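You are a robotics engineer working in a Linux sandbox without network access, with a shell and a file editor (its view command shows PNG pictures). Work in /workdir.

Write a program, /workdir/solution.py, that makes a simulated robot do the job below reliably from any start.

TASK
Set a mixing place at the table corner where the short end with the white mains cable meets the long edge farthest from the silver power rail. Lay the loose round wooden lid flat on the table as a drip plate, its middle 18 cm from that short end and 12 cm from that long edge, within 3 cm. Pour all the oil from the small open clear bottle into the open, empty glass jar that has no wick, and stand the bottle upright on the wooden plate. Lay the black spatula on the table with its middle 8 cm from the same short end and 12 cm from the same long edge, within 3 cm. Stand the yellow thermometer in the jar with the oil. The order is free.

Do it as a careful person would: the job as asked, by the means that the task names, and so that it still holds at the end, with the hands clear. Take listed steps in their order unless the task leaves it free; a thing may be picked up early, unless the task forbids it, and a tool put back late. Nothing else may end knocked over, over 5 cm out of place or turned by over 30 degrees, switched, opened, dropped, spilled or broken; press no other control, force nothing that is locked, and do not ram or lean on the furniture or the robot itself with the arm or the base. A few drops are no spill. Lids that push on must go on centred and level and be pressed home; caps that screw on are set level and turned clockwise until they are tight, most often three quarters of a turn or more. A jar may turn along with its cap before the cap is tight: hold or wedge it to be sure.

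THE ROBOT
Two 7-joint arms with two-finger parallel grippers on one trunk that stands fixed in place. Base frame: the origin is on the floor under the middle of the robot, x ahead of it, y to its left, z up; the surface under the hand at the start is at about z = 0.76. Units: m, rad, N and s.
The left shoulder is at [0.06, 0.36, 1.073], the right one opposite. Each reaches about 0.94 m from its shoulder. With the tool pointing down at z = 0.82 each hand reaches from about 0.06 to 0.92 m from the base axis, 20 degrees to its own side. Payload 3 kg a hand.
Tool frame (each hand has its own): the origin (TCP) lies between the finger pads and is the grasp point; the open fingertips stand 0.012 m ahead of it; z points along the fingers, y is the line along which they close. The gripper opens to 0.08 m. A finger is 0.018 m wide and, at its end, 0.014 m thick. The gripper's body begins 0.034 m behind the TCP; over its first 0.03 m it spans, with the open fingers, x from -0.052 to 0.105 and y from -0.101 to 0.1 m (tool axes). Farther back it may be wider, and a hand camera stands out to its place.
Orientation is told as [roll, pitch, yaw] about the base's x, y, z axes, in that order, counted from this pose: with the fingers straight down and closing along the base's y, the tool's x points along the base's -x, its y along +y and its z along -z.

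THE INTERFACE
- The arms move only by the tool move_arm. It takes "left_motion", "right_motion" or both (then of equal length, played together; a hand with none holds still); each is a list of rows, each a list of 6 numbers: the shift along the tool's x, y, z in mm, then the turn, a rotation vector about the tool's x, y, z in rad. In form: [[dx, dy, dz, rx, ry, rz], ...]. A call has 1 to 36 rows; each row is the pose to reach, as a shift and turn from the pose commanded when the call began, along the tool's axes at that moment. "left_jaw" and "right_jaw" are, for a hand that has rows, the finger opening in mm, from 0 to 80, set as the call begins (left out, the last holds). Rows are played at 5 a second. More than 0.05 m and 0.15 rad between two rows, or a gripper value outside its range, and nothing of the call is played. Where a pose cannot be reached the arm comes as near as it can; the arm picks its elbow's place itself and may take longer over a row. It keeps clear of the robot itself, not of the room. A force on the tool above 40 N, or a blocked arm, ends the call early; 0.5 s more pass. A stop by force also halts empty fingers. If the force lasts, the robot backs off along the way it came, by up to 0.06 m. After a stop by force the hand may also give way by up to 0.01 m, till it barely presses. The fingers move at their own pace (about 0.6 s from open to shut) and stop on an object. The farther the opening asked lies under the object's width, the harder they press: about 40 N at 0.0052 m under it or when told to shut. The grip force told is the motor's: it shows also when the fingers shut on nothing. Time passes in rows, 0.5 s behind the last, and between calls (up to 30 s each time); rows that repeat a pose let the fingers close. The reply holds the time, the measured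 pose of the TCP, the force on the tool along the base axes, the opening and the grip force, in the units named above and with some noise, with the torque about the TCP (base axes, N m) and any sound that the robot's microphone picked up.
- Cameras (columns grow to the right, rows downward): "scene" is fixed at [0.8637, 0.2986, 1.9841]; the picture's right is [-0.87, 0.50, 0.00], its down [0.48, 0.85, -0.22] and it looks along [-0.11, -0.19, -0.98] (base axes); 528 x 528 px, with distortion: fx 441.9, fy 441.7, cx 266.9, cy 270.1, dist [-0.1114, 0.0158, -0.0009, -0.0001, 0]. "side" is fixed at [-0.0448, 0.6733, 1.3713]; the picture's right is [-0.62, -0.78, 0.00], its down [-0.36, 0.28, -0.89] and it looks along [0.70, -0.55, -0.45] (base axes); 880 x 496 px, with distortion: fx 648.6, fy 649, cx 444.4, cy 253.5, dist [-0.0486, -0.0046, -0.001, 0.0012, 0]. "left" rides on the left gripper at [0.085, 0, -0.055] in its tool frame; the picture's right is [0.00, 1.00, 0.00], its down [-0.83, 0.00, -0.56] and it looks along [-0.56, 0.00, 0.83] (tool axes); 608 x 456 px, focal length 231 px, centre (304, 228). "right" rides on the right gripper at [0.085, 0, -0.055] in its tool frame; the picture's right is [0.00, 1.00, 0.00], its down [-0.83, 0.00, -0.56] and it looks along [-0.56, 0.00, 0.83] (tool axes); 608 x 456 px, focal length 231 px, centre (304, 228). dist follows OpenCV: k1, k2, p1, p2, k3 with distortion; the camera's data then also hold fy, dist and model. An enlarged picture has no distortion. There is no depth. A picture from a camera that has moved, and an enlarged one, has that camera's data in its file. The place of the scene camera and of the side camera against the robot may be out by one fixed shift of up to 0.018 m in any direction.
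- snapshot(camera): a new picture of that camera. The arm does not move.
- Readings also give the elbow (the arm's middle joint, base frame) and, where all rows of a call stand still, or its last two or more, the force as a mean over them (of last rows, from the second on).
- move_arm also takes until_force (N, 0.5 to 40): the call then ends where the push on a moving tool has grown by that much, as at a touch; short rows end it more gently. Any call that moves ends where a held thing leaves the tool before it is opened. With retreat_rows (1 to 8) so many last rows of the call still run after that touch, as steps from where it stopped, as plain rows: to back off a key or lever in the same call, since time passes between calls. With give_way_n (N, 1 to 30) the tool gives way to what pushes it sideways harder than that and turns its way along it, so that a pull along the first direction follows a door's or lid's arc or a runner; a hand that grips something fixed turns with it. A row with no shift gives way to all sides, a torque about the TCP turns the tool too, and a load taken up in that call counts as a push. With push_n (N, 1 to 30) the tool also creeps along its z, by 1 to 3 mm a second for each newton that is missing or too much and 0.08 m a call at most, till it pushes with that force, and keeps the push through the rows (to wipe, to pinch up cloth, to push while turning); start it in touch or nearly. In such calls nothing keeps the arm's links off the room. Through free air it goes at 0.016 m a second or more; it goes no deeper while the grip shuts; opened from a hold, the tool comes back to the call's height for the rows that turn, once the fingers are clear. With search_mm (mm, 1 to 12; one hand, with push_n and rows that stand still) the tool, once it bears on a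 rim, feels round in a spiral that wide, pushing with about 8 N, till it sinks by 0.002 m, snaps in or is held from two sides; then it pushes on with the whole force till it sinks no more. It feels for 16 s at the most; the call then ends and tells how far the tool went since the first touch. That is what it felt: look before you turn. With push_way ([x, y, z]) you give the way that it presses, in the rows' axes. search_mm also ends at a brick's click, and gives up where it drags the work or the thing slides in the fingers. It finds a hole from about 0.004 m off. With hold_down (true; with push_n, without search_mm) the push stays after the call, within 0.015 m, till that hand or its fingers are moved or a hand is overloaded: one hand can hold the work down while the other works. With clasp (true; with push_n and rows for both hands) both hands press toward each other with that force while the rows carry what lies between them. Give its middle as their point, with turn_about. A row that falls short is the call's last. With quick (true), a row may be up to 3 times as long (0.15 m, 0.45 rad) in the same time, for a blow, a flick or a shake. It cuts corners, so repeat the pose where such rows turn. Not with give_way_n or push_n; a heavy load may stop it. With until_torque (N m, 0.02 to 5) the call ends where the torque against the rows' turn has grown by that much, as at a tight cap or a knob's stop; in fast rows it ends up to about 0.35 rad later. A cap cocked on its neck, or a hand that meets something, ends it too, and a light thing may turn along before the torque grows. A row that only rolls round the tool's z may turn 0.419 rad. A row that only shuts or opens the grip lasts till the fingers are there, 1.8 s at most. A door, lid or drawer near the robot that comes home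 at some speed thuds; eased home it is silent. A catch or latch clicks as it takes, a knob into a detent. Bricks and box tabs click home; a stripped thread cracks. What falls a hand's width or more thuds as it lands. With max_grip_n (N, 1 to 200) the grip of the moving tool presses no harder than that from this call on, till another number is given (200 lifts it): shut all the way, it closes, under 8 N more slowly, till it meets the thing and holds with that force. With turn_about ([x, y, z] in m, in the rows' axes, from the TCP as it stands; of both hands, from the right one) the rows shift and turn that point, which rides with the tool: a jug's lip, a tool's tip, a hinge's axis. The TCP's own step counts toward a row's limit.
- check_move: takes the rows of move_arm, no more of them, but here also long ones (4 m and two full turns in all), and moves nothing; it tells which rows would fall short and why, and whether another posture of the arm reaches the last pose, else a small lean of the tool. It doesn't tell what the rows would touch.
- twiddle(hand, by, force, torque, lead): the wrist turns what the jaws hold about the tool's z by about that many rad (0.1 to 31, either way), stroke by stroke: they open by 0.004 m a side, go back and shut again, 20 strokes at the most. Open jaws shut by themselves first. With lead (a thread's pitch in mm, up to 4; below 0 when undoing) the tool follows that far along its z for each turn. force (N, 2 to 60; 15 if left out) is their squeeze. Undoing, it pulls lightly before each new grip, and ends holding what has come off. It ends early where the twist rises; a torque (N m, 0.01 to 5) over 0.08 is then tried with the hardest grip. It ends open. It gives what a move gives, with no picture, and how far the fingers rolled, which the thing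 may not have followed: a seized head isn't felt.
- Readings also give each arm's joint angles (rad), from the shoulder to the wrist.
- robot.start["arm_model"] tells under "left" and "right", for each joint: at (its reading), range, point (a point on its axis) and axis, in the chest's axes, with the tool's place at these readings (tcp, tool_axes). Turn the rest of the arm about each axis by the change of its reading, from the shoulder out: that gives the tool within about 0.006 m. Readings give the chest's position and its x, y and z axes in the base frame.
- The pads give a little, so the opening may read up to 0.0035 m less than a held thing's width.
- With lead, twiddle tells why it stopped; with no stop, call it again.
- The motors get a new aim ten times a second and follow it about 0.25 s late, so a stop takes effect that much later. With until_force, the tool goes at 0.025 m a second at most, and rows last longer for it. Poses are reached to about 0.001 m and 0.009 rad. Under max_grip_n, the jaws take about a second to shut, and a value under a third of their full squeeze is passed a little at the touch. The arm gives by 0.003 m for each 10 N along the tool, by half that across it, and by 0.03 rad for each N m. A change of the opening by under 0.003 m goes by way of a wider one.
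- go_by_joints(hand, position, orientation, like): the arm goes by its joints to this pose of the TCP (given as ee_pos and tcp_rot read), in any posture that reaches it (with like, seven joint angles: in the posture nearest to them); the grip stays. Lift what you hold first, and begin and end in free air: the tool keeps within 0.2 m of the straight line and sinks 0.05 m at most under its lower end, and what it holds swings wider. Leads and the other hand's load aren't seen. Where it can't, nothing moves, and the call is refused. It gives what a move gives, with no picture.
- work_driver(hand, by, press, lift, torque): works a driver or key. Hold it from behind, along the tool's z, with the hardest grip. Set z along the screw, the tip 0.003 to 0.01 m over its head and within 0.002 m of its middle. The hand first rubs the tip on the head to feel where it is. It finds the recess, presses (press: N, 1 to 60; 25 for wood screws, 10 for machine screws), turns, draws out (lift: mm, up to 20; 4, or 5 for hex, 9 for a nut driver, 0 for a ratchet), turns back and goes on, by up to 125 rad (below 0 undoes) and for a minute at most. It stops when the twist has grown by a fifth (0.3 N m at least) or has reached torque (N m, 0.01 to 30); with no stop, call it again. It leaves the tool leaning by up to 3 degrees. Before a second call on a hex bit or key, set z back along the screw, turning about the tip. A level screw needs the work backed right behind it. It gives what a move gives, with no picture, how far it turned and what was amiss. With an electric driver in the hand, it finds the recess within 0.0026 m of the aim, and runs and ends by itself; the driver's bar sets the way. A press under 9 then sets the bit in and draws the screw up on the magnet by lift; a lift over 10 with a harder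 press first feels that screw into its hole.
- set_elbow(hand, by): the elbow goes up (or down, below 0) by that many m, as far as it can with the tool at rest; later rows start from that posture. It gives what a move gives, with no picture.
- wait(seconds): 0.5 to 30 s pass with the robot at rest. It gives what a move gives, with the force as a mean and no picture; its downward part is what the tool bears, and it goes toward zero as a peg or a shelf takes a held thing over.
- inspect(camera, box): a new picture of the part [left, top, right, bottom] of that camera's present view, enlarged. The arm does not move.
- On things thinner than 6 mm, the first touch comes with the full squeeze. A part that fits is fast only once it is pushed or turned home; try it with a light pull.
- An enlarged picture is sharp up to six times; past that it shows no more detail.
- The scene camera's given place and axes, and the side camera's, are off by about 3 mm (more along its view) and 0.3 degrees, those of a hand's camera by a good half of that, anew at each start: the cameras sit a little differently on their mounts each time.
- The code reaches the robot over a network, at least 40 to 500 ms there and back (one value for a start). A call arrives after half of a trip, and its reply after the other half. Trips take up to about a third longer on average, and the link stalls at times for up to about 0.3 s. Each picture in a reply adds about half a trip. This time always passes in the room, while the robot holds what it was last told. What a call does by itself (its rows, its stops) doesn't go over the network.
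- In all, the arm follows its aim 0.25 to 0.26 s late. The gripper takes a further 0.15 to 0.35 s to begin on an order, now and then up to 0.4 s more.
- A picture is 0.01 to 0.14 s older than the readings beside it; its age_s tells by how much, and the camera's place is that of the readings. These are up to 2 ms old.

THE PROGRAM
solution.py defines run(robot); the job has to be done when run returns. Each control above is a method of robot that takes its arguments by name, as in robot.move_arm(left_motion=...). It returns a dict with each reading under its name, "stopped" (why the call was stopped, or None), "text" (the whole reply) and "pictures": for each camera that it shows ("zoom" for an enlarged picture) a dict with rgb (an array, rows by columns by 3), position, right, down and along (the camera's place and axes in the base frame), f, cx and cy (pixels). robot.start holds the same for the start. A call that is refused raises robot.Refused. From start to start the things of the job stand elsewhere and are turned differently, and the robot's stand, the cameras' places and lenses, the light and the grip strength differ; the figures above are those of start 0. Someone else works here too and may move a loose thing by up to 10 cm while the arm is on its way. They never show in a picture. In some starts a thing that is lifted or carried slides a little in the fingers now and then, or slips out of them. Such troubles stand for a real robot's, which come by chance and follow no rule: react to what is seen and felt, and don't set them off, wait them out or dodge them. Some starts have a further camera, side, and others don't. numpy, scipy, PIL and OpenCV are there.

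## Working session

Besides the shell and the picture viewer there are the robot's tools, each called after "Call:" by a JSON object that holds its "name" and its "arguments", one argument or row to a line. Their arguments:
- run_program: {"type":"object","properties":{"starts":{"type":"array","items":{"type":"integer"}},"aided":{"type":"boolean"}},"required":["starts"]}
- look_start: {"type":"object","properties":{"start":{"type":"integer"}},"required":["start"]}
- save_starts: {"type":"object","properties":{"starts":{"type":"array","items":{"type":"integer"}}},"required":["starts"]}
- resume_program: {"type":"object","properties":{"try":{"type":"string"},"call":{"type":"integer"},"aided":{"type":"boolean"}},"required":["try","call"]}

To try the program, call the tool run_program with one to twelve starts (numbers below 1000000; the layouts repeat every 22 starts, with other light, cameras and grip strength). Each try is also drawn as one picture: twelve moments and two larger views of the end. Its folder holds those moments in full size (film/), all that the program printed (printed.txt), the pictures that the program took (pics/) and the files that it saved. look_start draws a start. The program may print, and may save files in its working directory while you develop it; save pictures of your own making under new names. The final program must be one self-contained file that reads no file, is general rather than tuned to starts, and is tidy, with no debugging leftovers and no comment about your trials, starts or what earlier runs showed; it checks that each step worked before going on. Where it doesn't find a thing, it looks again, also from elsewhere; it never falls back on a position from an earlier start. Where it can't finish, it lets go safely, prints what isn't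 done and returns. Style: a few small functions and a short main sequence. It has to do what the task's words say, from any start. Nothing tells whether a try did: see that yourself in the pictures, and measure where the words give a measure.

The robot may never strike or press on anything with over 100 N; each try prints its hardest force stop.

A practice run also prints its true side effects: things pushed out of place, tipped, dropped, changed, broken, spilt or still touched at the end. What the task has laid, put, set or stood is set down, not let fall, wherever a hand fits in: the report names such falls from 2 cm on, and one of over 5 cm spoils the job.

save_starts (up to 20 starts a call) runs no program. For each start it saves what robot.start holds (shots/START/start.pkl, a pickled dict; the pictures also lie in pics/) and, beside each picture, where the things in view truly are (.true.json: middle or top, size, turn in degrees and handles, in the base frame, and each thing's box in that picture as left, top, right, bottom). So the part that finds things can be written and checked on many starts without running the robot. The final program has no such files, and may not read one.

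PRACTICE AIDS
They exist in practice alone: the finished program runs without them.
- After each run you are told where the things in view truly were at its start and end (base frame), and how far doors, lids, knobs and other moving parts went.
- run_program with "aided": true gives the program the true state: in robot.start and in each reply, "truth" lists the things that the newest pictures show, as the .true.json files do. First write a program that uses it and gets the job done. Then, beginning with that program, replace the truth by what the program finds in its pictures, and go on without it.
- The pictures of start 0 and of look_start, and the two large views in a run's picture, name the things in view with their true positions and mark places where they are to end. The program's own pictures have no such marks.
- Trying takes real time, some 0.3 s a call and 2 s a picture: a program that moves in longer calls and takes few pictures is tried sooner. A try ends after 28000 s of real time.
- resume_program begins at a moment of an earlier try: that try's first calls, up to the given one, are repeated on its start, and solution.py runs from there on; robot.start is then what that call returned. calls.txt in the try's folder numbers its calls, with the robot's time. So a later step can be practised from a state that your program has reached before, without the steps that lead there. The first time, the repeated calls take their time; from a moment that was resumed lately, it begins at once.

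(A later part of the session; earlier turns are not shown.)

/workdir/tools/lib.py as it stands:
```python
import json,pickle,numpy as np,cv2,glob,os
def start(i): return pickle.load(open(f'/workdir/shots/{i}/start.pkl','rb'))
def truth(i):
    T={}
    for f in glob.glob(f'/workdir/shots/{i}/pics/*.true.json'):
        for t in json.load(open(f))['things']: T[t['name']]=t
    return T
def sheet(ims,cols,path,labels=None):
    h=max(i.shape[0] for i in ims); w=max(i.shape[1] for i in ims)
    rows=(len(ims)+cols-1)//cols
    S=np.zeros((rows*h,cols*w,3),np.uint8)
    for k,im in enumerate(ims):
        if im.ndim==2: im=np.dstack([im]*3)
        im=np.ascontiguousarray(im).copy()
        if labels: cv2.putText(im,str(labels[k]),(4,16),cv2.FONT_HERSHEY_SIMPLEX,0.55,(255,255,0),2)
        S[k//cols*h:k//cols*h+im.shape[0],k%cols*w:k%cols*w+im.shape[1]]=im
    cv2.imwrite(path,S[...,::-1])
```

View /workdir/view/a.png

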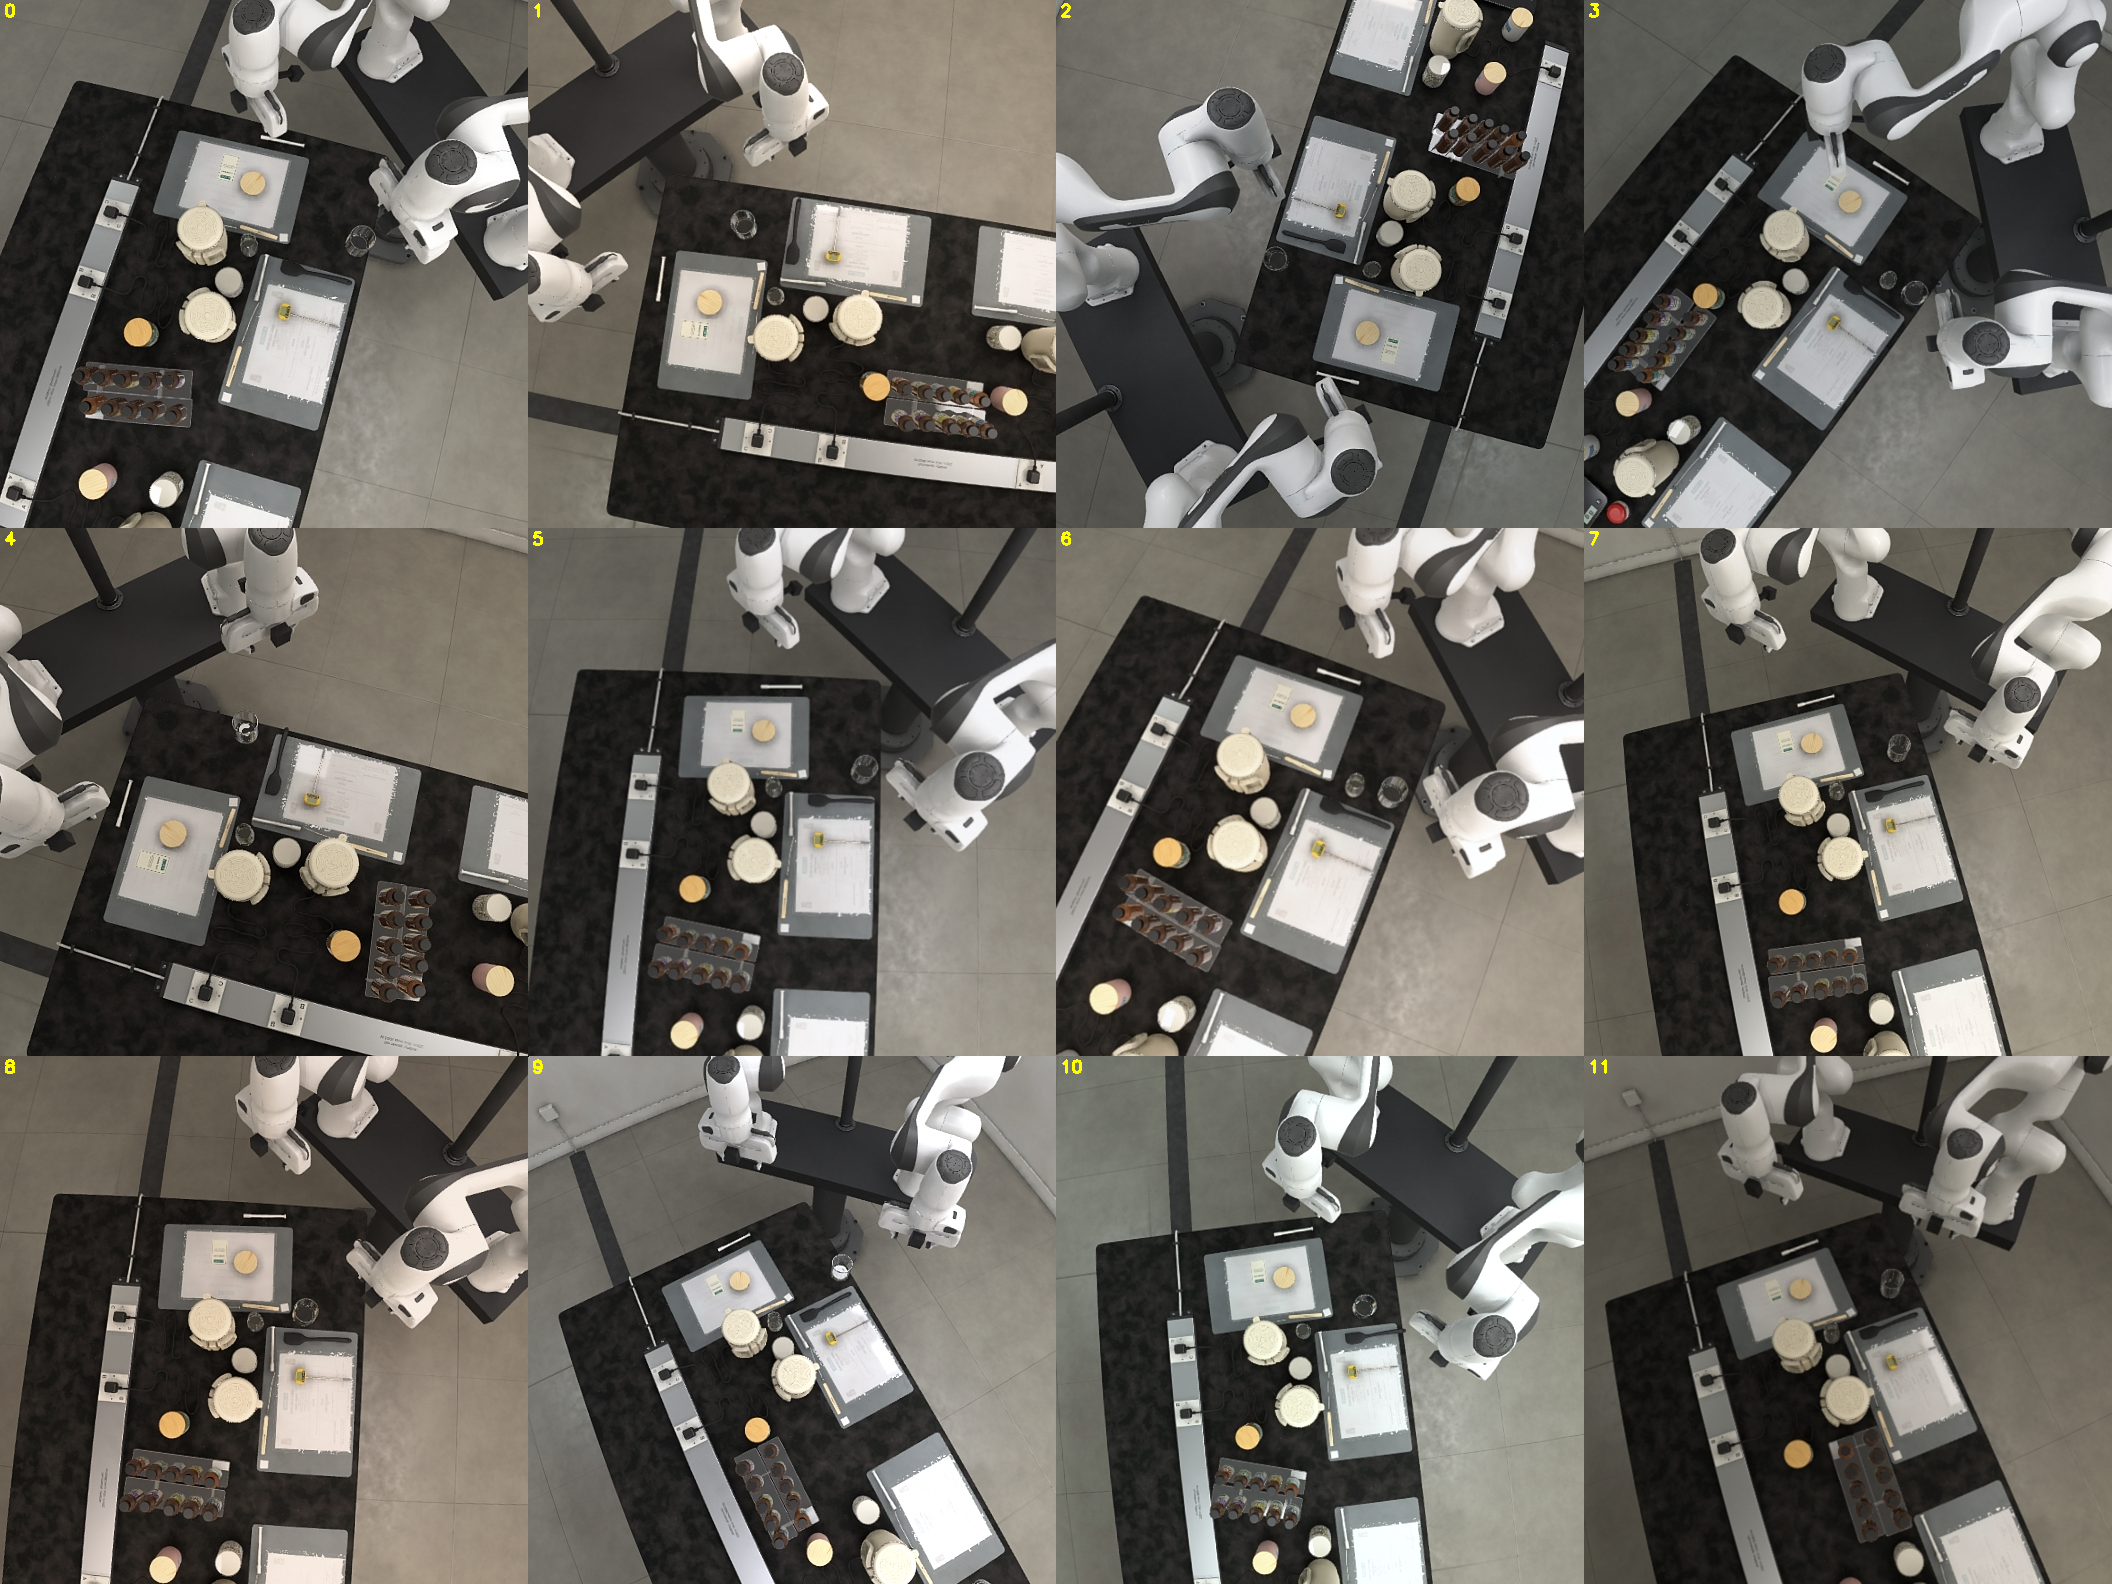

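View /workdir/view/b.png

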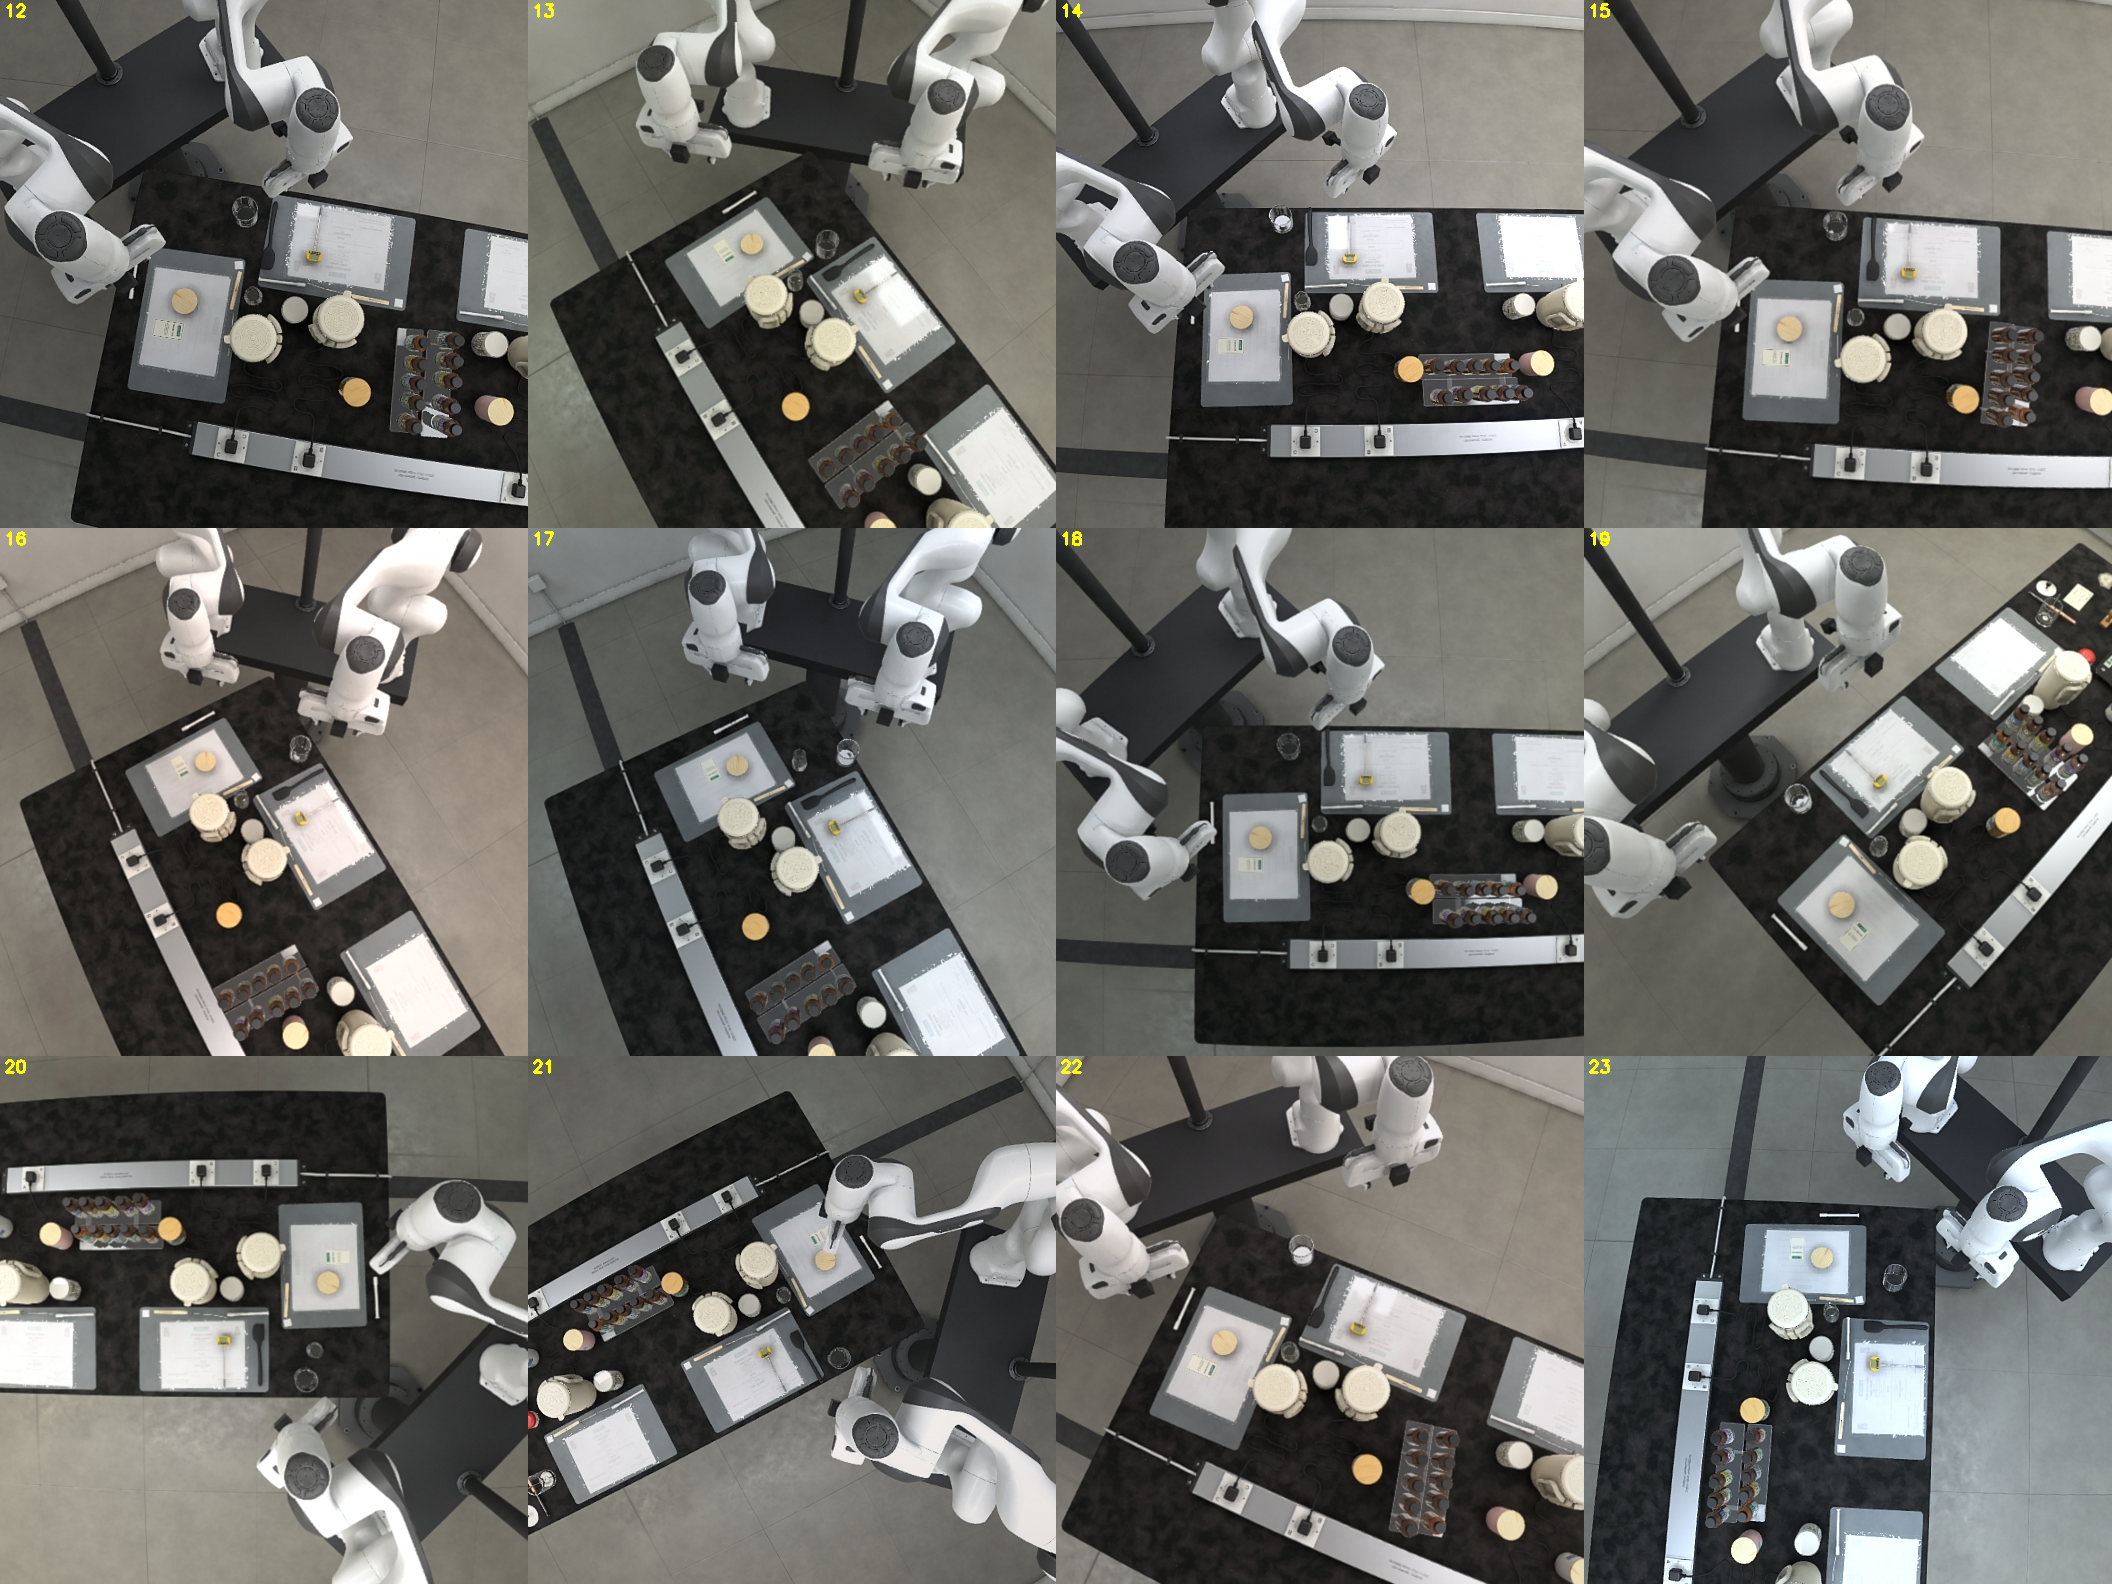

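```bash
cd /workdir; cat > tools/base.py <<'E'
import numpy as np, cv2, pickle
from scipy.spatial.transform import Rotation as Rot
DOWN = np.diag([-1.0, 1.0, -1.0])
def ori(rpy): return Rot.from_euler('xyz', rpy).as_matrix() @ DOWN
def rv(v): return Rot.from_rotvec(v).as_matrix()
class H:
    def __init__(s, robot):
        s.r = robot; s.last = robot.start
    def pose(s, h): return np.array(s.last[h+'_ee_pos']), ori(s.last[h+'_tcp_rot'])
    def go(s, h, p, R=None, jaw=None, step=0.04, astep=0.13, hold=0, **kw):
        p = np.array(p, float)
        p0, R0 = s.pose(h)
        if R is None: R = R0
        d = R0.T @ (p - p0); w = Rot.from_matrix(R0.T @ R).as_rotvec()
        n = int(max(1, np.ceil(np.linalg.norm(d)/step), np.ceil(np.linalg.norm(w)/astep)))
        if n > 36:
            s.go(h, (p+p0)/2, R0 @ rv(w/2), jaw, step, astep, **kw)
            return s.go(h, p, R, jaw, step, astep, **kw)
        rows = [[*(d*1000*k/n), *(w*k/n)] for k in range(1, n+1)]
        rows += [rows[-1]]*hold
        a = {h+'_motion': [[float(x) for x in r] for r in rows]}
        if jaw is not None: a[h+'_jaw'] = jaw
        s.last = s.r.move_arm(**a, **kw)
        p1, R1 = s.pose(h)
        print(h, 'go', np.round(p,3), 'err', np.round((p1-p)*1000,1), round(np.linalg.norm(Rot.from_matrix(R1.T@R).as_rotvec()),3), s.last['stopped'], 'F', s.last[h+'_contact_force'], 'gap', s.last[h+'_finger_gap'], 'q', s.last[h+'_joint angles'], list(s.last.get('pictures',{})))
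        return s.last
def proj(c, P):
    d = np.asarray(P,float) - c['position']
    x = d @ c['right'] / (d @ c['along']); y = d @ c['down'] / (d @ c['along'])
    if 'dist' in c:
        k1,k2,p1,p2,k3 = c['dist']; r = x*x+y*y; g = 1+k1*r+k2*r*r+k3*r**3
        x, y = x*g+2*p1*x*y+p2*(r+2*x*x), y*g+p1*(r+2*y*y)+2*p2*x*y
    return np.stack([c['cx']+c['f']*x, c['cy']+c.get('fy',c['f'])*y], -1)
E
cat > tools/e1.py <<'E'
def run(robot):
    h = H(robot)
    T = {t['name']: t for t in robot.start['truth']} if isinstance(robot.start['truth'], list) else robot.start['truth']
    print(type(robot.start['truth']), list(T))
    for cam in ['side','scene']:
        c = robot.start['pictures'][cam]
        for n, r in [('oil bottle',.07),('candle jar',.07),('thermometer',.11),('spatula',.12),('wooden lid',.06)]:
            P = np.array(T[n]['centre']); u = proj(c, P); s = r*c['f']/np.linalg.norm(P-c['position'])
            z = robot.inspect(camera=cam, box=[int(u[0]-s), int(u[1]-s), int(u[0]+s), int(u[1]+s)])
            print(n, {k:(v if k!='rgb' else v.shape) for k,v in z['pictures']['zoom'].items()}, z['t'])
    print(z['text'])
    r = h.go('left', [0.62,0.2,0.98], ori([0,0,0]))
    print(r['text'])
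    z = robot.snapshot(camera='left')
    z = robot.inspect(camera='left', box=[0,0,608,456])
    print({k:(v if k!='rgb' else v.shape) for k,v in z['pictures']['zoom'].items()}, z['t'])
    z = robot.inspect(camera='left', box=[152,0,456,228])
    print({k:(v if k!='rgb' else v.shape) for k,v in z['pictures']['zoom'].items()}, z['t'])
    c = robot.check_move(left_motion=[[0,0,100,0,0,0],[-500,0,100,0,0,0]])
    print(c)
E
cat tools/base.py tools/e1.py > solution.py
```

```text
(no output)
```

Call:
{"name": "run_program", "arguments": {
  "starts": [0],
  "aided": true
}}

```text
start 0: the program crashed; ended at 1 s after 1 calls; force stops 0; side effects: none; picture: runs/003_start0/film.png
truly, at the start (base frame, m): wooden lid middle [0.643, -0.163, 0.771], turned -135.0 degrees; class table top [1.167, 0.417, 0.76], turned -135.0 degrees; oil bottle middle [0.746, 0.004, 0.805], turned -43.0 degrees; candle jar middle [0.47, 0.146, 0.8], turned 145.0 degrees; spatula middle [0.62, 0.166, 0.765], turned -45.0 degrees; thermometer middle [0.701, 0.26, 0.775], turned -135.0 degrees; jar top [0.47, 0.146, 0.77], turned 145.0 degrees; bottle stand middle [1.203, 0.217, 0.78], turned 147.0 degrees; melter lid middle [0.839, -0.065, 0.938], turned -127.0 degrees; laminated menu middle [0.686, -0.194, 0.761], turned -43.0 degrees; laminated guide middle [0.689, -0.195, 0.762], turned -44.0 degrees; work mat middle [0.698, -0.194, 0.76], turned -43.0 degrees; care card middle [0.681, -0.248, 0.762], turned -43.0 degrees; wick tube middle [0.496, -0.243, 0.766], turned -132.0 degrees; melter handle middle [0.848, 0.005, 0.875], turned to 0.0 degrees (shut 0.0, open 132.0); melter heat switch middle [0.812, -0.101, 0.784], turned to -0.0 degrees (shut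 0.0, open 14.0)
truly, at the end (base frame, m): wooden lid middle [0.643, -0.163, 0.771], turned -135.0 degrees; class table top [1.167, 0.417, 0.76], turned -135.0 degrees; oil bottle middle [0.746, 0.004, 0.805], turned -43.0 degrees; candle jar middle [0.47, 0.146, 0.8], turned 145.0 degrees; spatula middle [0.62, 0.166, 0.765], turned -45.0 degrees; thermometer middle [0.701, 0.26, 0.775], turned -135.0 degrees; jar top [0.47, 0.146, 0.77], turned 145.0 degrees; bottle stand middle [1.203, 0.217, 0.78], turned 147.0 degrees; melter lid middle [0.839, -0.065, 0.938], turned -127.0 degrees; laminated menu middle [0.686, -0.194, 0.761], turned -43.0 degrees; laminated guide middle [0.689, -0.195, 0.762], turned -44.0 degrees; work mat middle [0.698, -0.194, 0.76], turned -43.0 degrees; care card middle [0.681, -0.248, 0.762], turned -43.0 degrees; wick tube middle [0.496, -0.243, 0.766], turned -132.0 degrees; melter handle middle [0.848, 0.005, 0.875], turned to 0.0 degrees (shut 0.0, open 132.0); melter heat switch middle [0.812, -0.101, 0.784], turned to -0.0 degrees (shut 0.0, open 14.0)
truly, parts that move: melter handle turns from 0 (shut) to 132 (open) degrees: 0 at the start, 0 to 0 on the way, 0 at the end; melter heat switch turns from 0 (shut) to 14 (open) degrees: -0 at the start, -0 to -0 on the way, -0 at the end
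<class 'list'> ['wooden lid', 'class table', 'oil bottle', 'candle jar', 'spatula', 'thermometer', 'jar', 'bottle stand', 'melter lid', 'laminated menu', 'laminated guide', 'work mat', 'care card', 'wick tube', 'melter handle', 'melter heat switch']
Traceback (most recent call last):
  File "solution.py", line 43, in run
    print(n, {k:(v if k!='rgb' else v.shape) for k,v in z['pictures']['zoom'].items()}, z['t'])
                                                                                        ~^^^^^
KeyError: 't'
```

```bash
cd /workdir; sed -i "s/, z\['t'\])/, list(z))/" tools/e1.py; cat tools/base.py tools/e1.py > solution.py
```

```text
(no output)
```

Call:
{"name": "run_program", "arguments": {
  "starts": [0],
  "aided": true
}}

```text
start 0: the program ran to its end; ended at 9 s after 15 calls; force stops 0; side effects: none; picture: runs/004_start0/film.png
truly, at the start (base frame, m): wooden lid middle [0.643, -0.163, 0.771], turned -135.0 degrees; class table top [1.167, 0.417, 0.76], turned -135.0 degrees; oil bottle middle [0.746, 0.004, 0.805], turned -43.0 degrees; candle jar middle [0.47, 0.146, 0.8], turned 145.0 degrees; spatula middle [0.62, 0.166, 0.765], turned -45.0 degrees; thermometer middle [0.701, 0.26, 0.775], turned -135.0 degrees; jar top [0.47, 0.146, 0.77], turned 145.0 degrees; bottle stand middle [1.203, 0.217, 0.78], turned 147.0 degrees; melter lid middle [0.839, -0.065, 0.938], turned -127.0 degrees; laminated menu middle [0.686, -0.194, 0.761], turned -43.0 degrees; laminated guide middle [0.689, -0.195, 0.762], turned -44.0 degrees; work mat middle [0.698, -0.194, 0.76], turned -43.0 degrees; care card middle [0.681, -0.248, 0.762], turned -43.0 degrees; wick tube middle [0.496, -0.243, 0.766], turned -132.0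 degrees; melter handle middle [0.848, 0.005, 0.875], turned to 0.0 degrees (shut 0.0, open 132.0); melter heat switch middle [0.812, -0.101, 0.784], turned to -0.0 degrees (shut 0.0, open 14.0)
truly, at the end (base frame, m): wooden lid middle [0.643, -0.163, 0.771], turned -135.0 degrees; class table top [1.167, 0.417, 0.76], turned -135.0 degrees; oil bottle middle [0.746, 0.004, 0.805], turned -43.0 degrees; candle jar middle [0.47, 0.146, 0.8], turned 145.0 degrees; spatula middle [0.62, 0.166, 0.765], turned -45.0 degrees; thermometer middle [0.701, 0.26, 0.775], turned -135.0 degrees; jar top [0.47, 0.146, 0.77], turned 145.0 degrees; bottle stand middle [1.203, 0.217, 0.78], turned 147.0 degrees; probe cap middle [0.649, 0.312, 0.766], turned -135.0 degrees; wick tube middle [0.757, 0.095, 0.767], turned -42.0 degrees; laminated guide middle [0.765, 0.297, 0.761], turned -134.0 degrees; laminated menu middle [0.768, 0.295, 0.762], turned -134.0 degrees; sticker backing middle [0.644, 0.023, 0.761], turned -121.0 degrees; wick sticker middle [0.644, 0.022, 0.762], turned -121.0 degrees; work mat middle [0.778, 0.283, 0.76], turned -135.0 degrees; screw lid middle [0.844, 0.073, 0.84], turned -152.0 degrees
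truly, parts that move: melter handle turns from 0 (shut) to 132 (open) degrees: 0 at the start, 0 to 0 on the way, 0 at the end; melter heat switch turns from 0 (shut) to 14 (open) degrees: -0 at the start, -0 to -0 on the way, -0 at the end
: 'left hand would fall short: row 2 (row 2: the arm is stretched; short by 0.269 m and 0.0 rad; no clear posture reaches the last pose from here)', 'left hand would fall short': 'row 2 (row 2: the arm is stretched; short by 0.269 m and 0.0 rad; no clear posture reaches the last pose from here)', 'truth': [{'name': 'wooden lid', 'centre': [0.643, -0.163, 0.771], 'size': [0.074, 0.074, 0.017], 'yaw': -135.0, 'tilt': 0, 'foot_top_z': [0.762, 0.779]}, {'name': 'class table', 'top': [1.167, 0.417, 0.76], 'size': [1.92, 0.639], 'yaw': -135.0}, {'name': 'oil bottle', 'centre': [0.746, 0.004, 0.805], 'size': [0.049, 0.049, 0.091], 'yaw': -43.0, 'tilt': 0, 'foot_top_z': [0.76, 0.851]}, {'name': 'candle jar', 'centre': [0.47, 0.146, 0.8], 'size': [0.072, 0.072, 0.079], 'yaw': 145.0, 'tilt': 0, 'foot_top_z': [0.76, 0.839]}, {'name': 'spatula', 'centre': [0.62, 0.166, 0.765], 'size': [0.207, 0.04, 0.01], 'yaw': -45.0, 'tilt': 4, 'foot_top_z': [0.759, 0.772]}, {'name': 'thermometer', 'centre': [0.701, 0.26, 0.775], 'size': [0.046, 0.026, 0.166], 'yaw': -135.0, 'tilt': 90, 'foot_top_z': [0.762, 0.788]}, {'name': 'jar', 'top': [0.47, 0.146, 0.77], 'size': [0.048, 0.048], 'yaw': 145.0}, {'name': 'bottle stand', 'centre': [1.203, 0.217, 0.78], 'size': [0.29, 0.151, 0.04], 'yaw': 147.0, 'tilt': 0, 'foot_top_z': [0.76, 0.8]}, {'name': 'probe cap', 'centre': [0.649, 0.312, 0.766], 'size': [0.007, 0.006, 0.027], 'yaw': -135.0, 'tilt': 90, 'foot_top_z': [0.763, 0.769]}, {'name': 'wick tube', 'centre': [0.757, 0.095, 0.767], 'size': [0.013, 0.011, 0.134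], 'yaw': -42.0, 'tilt': 90, 'foot_top_z': [0.761, 0.772]}, {'name': 'laminated guide', 'centre': [0.765, 0.297, 0.761], 'size': [0.29, 0.227, 0.001], 'yaw': -134.0, 'tilt': 0, 'foot_top_z': [0.761, 0.762]}, {'name': 'laminated menu', 'centre': [0.768, 0.295, 0.762], 'size': [0.302, 0.23, 0.001], 'yaw': -134.0, 'tilt': 0, 'foot_top_z': [0.762, 0.762]}, {'name': 'sticker backing', 'centre': [0.644, 0.023, 0.761], 'size': [0.024, 0.024, 0.0], 'yaw': -121.0, 'tilt': 0, 'foot_top_z': [0.761, 0.761]}, {'name': 'wick sticker', 'centre': [0.644, 0.022, 0.762], 'size': [0.02, 0.02, 0.001], 'yaw': -121.0, 'tilt': 0, 'foot_top_z': [0.762, 0.763]}, {'name': 'work mat', 'centre': [0.778, 0.283, 0.76], 'size': [0.428, 0.276, 0.001], 'yaw': -135.0, 'tilt': 0, 'foot_top_z': [0.76, 0.761]}, {'name': 'screw lid', 'centre': [0.844, 0.073, 0.84], 'size': [0.07, 0.07, 0.015], 'yaw': -152.0, 'tilt': 0, 'foot_top_z': [0.832, 0.847]}], 'pictures': {}}
```

```bash
cd /workdir; ls -R runs/004_start0; cut -c1-700 runs/004_start0/printed.txt | head -40; cat runs/004_start0/calls.txt | cut -c1-200
```

```text
runs/004_start0:
calls.txt
film
film.png
pics
printed.txt
solution.py

runs/004_start0/film:
00_0s.png
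01_0s.png
02_0s.png
03_7s.png
04_7s.png
05_7s.png
06_7s.png
07_7s.png
08_7s.png
09_9s.png
10_9s.png
11_9s.png

runs/004_start0/pics:
000_left.json
000_left.png
000_right.json
000_right.png
000_scene.json
000_scene.png
000_side.json
000_side.png
001_zoom.json
001_zoom.png
002_zoom.json
002_zoom.png
003_zoom.json
003_zoom.png
004_zoom.json
004_zoom.png
005_zoom.json
005_zoom.png
006_zoom.json
006_zoom.png
007_zoom.json
007_zoom.png
008_zoom.json
008_zoom.png
009_zoom.json
009_zoom.png
010_zoom.json
010_zoom.png
013_left.json
013_left.png
014_zoom.json
014_zoom.png
015_zoom.json
015_zoom.png
<class 'list'> ['wooden lid', 'class table', 'oil bottle', 'candle jar', 'spatula', 'thermometer', 'jar', 'bottle stand', 'melter lid', 'laminated menu', 'laminated guide', 'work mat', 'care card', 'wick tube', 'melter handle', 'melter heat switch']
oil bottle {'position': array([-0.0448,  0.6733,  1.3713]), 'right': array([-0.6212, -0.7837,  0.    ]), 'down': array([-0.3554,  0.2817, -0.8912]), 'along': array([ 0.6984, -0.5536, -0.4535]), 'f': 4188.0, 'cx': 323.0, 'cy': 125.8, 'age_s': 0.077, 'rgb': (497, 880, 3)} ['stopped', 'text', '6.46 times; it has an f, cx and cy of its own', 'truth', 'pictures']
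candle jar {'position': array([-0.0448,  0.6733,  1.3713]), 'right': array([-0.6212, -0.7837,  0.    ]), 'down': array([-0.3554,  0.2817, -0.8912]), 'along': array([ 0.6984, -0.5536, -0.4535]), 'f': 3296.0, 'cx': 102.5, 'cy': -394.1, 'age_s': 0.112, 'rgb': (497, 880, 3)} ['stopped', 'text', '5.08 times; it has an f, cx and cy of its own', 'truth', 'pictures']
thermometer {'position': array([-0.0448,  0.6733,  1.3713]), 'right': array([-0.6212, -0.7837,  0.    ]), 'down': array([-0.3554,  0.2817, -0.8912]), 'along': array([ 0.6984, -0.5536, -0.4535]), 'f': 2335.5, 'cx': 762.3, 'cy': -95.6, 'age_s': 0.081, 'rgb': (497, 880, 3)} ['stopped', 'text', '3.60 times; it has an f, cx and cy of its own', 'truth', 'pictures']
spatula {'position': array([-0.0448,  0.6733,  1.3713]), 'right': array([-0.6212, -0.7837,  0.    ]), 'down': array([-0.3554,  0.2817, -0.8912]), 'along': array([ 0.6984, -0.5536, -0.4535]), 'f': 2123.2, 'cx': 474.4, 'cy': -86.9, 'age_s': 0.09, 'rgb': (497, 880, 3)} ['stopped', 'text', '3.27 times; it has an f, cx and cy of its own', 'truth', 'pictures']
wooden lid {'position': array([-0.0448,  0.6733,  1.3713]), 'right': array([-0.6212, -0.7837,  0.    ]), 'down': array([-0.3554,  0.2817, -0.8912]), 'along': array([ 0.6984, -0.5536, -0.4535]), 'f': 5109.9, 'cx': -515.8, 'cy': 19.3, 'age_s': 0.059, 'rgb': (497, 880, 3)} ['stopped', 'text', '7.88 times; it has an f, cx and cy of its own', 'truth', 'pictures']
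oil bottle {'position': array([0.8637, 0.2986, 1.9841]), 'right': array([-0.8683,  0.496 ,  0.    ]), 'down': array([ 0.4841,  0.8475, -0.2175]), 'along': array([-0.1079, -0.1888, -0.9761]), 'f': 4567.4, 'cx': 434.1, 'cy': 456.3, 'age_s': 0.068, 'rgb': (528, 528, 3)} ['stopped', 'text', '10.34 times; it has an f, cx and cy of its own', 'truth', 'pictures']
candle jar {'position': array([0.8637, 0.2986, 1.9841]), 'right': array([-0.8683,  0.496 ,  0.    ]), 'down': array([ 0.4841,  0.8475, -0.2175]), 'along': array([-0.1079, -0.1888, -0.9761]), 'f': 4674.3, 'cx': -744.0, 'cy': 504.6, 'age_s': 0.094, 'rgb': (528, 528, 3)} ['stopped', 'text', '10.58 times; it has an f, cx and cy of its own', 'truth', 'pictures']
thermometer {'position': array([0.8637, 0.2986, 1.9841]), 'right': array([-0.8683,  0.496 ,  0.    ]), 'down': array([ 0.4841,  0.8475, -0.2175]), 'along': array([-0.1079, -0.1888, -0.9761]), 'f': 2882.5, 'cx': -26.5, 'cy': -97.5, 'age_s': 0.056, 'rgb': (528, 528, 3)} ['stopped', 'text', '6.52 times; it has an f, cx and cy of its own', 'truth', 'pictures']
spatula {'position': array([0.8637, 0.2986, 1.9841]), 'right': array([-0.8683,  0.496 ,  0.    ]), 'down': array([ 0.4841,  0.8475, -0.2175]), 'along': array([-0.1079, -0.1888, -0.9761]), 'f': 2722.2, 'cx': -56.0, 'cy': 189.7, 'age_s': 0.092, 'rgb': (528, 528, 3)} ['stopped', 'text', '6.16 times; it has an f, cx and cy of its own', 'truth', 'pictures']
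wooden lid {'position': array([0.8637, 0.2986, 1.9841]), 'right': array([-0.8683,  0.496 ,  0.    ]), 'down': array([ 0.4841,  0.8475, -0.2175]), 'along': array([-0.1079, -0.1888, -0.9761]), 'f': 5765.0, 'cx': 433.4, 'cy': 1314.0, 'age_s': 0.051, 'rgb': (528, 528, 3)} ['stopped', 'text', '13.05 times; it has an f, cx and cy of its own', 'truth', 'pictures']
13.05 times; it has an f, cx and cy of its own
left go [0.62 0.2  0.98] err [-1.   0.3 -0.2] 0.002 None F [0.5, 0.1, 0.0] gap 0.0799 q [0.138, 0.206, 0.145, 2.053, -0.038, 0.888, 0.304] []
t: 7.0
left_ee_pos: [0.619, 0.2003, 0.9798]
left_tcp_rot: [0.0, 0.002, 0.0]
left_contact_force: [0.5, 0.1, 0.0]
left_wrist_torque: [-0.01, -0.03, 0.04]
left_finger_gap: 0.0799
left_grip_force: 0.2
left_joint angles: [0.138, 0.206, 0.145, 2.053, -0.038, 0.888, 0.304]
left_elbow: [0.2001, 0.3266, 1.3665]
right_ee_pos: [0.6143, -0.1753, 1.1242]
right_tcp_rot: [0.0, -0.002, 0.0]
right_contact_force: [0.3, -0.2, 0.4]
right_wrist_torque: [0.0, -0.01, -0.01]
right_finger_gap: 0.0799
right_grip_force: 0.1
right_joint angles: [0.243, 0.079, 0.082, 1.833, -0.007, 1.23, 0.326]
right_elbow: [0.1626, -0.3275, 1.3842]
left joints allow a turn about the tool's z of: [4.014, -1.745]
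chest position: [-0.0003, -0.0001, 1.0731]
chest axes: [[1.0, 0.0, 0.0003], [0.0, 1.0, 0.0001], [-0.0003, -0.0001, 1.0]]
{'position': array([0.5337, 0.2003, 1.0346]), 'right': array([-9.e-04,  1.e+00, -0.e+00]), 'down': array([8.265e-01, 8.000e-04, 5.629e-01]), 'along': array([ 5.629e-01,  4.000e-04, -8.265e-01]), 'f': 230.9, 'cx': 304.0, 'cy': 228.0, 'age_s': 0.025, 'rgb': (456, 608, 3)} ['stopped', 'text', '1.00 times; it has an f, cx and cy of its own', 'truth', 'pictures']
{'position': array([0.5337, 0.2003, 1.0347]), 'right': array([-0.001,  1.   , -0.   ]), 'down': array([8.265e-01, 8.000e-04, 5.628e-01]), 'along': array([ 5.628e-01,  5.000e-04, -8.265e-01]), 'f': 461.7, 'cx': 304.0, 'cy': 456.0, 'age_s': 0.048, 'rgb': (456, 608, 3)} ['stopped', 'text', '2.00 times; it has an f, cx and cy of its own', 'truth', 'pictures']
{'stopped': None, 'text': 'left hand would fall short: row 2 (row 2: the arm is stretched; short by 0.269 m and 0.0 rad; no clear posture reaches the last pose from here)', 'left hand would fall short': 'row 2 (row 2: the arm is stretched; short by 0.269 m and 0.0 rad; no clear posture reaches the last pose from here)', 'truth': [{'name': 'wooden lid', 'centre': [0.643, -0.163, 0.771], 'size': [0.074, 0.074, 0.017], 'yaw': -135.0, 'tilt': 0, 'foot_top_z': [0.762, 0.779]}, {'name': 'class table', 'top': [1.167, 0.417, 0.76], 'size': [1.92, 0.639], 'yaw': -135.0}, {'name': 'oil bottle', 'centre': [0.746, 0.004, 0.805], 'size': [0.049, 0.049, 0.091], 'yaw': -43.0, 'tilt': 0, 'foot_top_z': [0.76
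1 0.2 s inspect
2 0.7 s inspect
3 1.2 s inspect
4 1.8 s inspect
5 2.3 s inspect
6 2.8 s inspect
7 3.3 s inspect
8 3.8 s inspect
9 4.3 s inspect
10 4.8 s inspect
11 7.0 s move_arm
12 7.3 s snapshot
13 7.8 s inspect
14 8.3 s inspect
15 8.8 s check_move
```

```bash
cd /workdir; python3 - <<'E'
import sys; sys.path.insert(0,'tools')
from lib import *
L=lambda n: cv2.imread(f'runs/004_start0/pics/{n}.png')[...,::-1]
sheet([L(f'{i:03d}_zoom') for i in range(1,6)]+[L('015_zoom')],2,'view/a.png')
sheet([L(f'{i:03d}_zoom') for i in range(6,11)]+[L('013_left')],3,'view/b.png')
E
```

```text
(no output)
```

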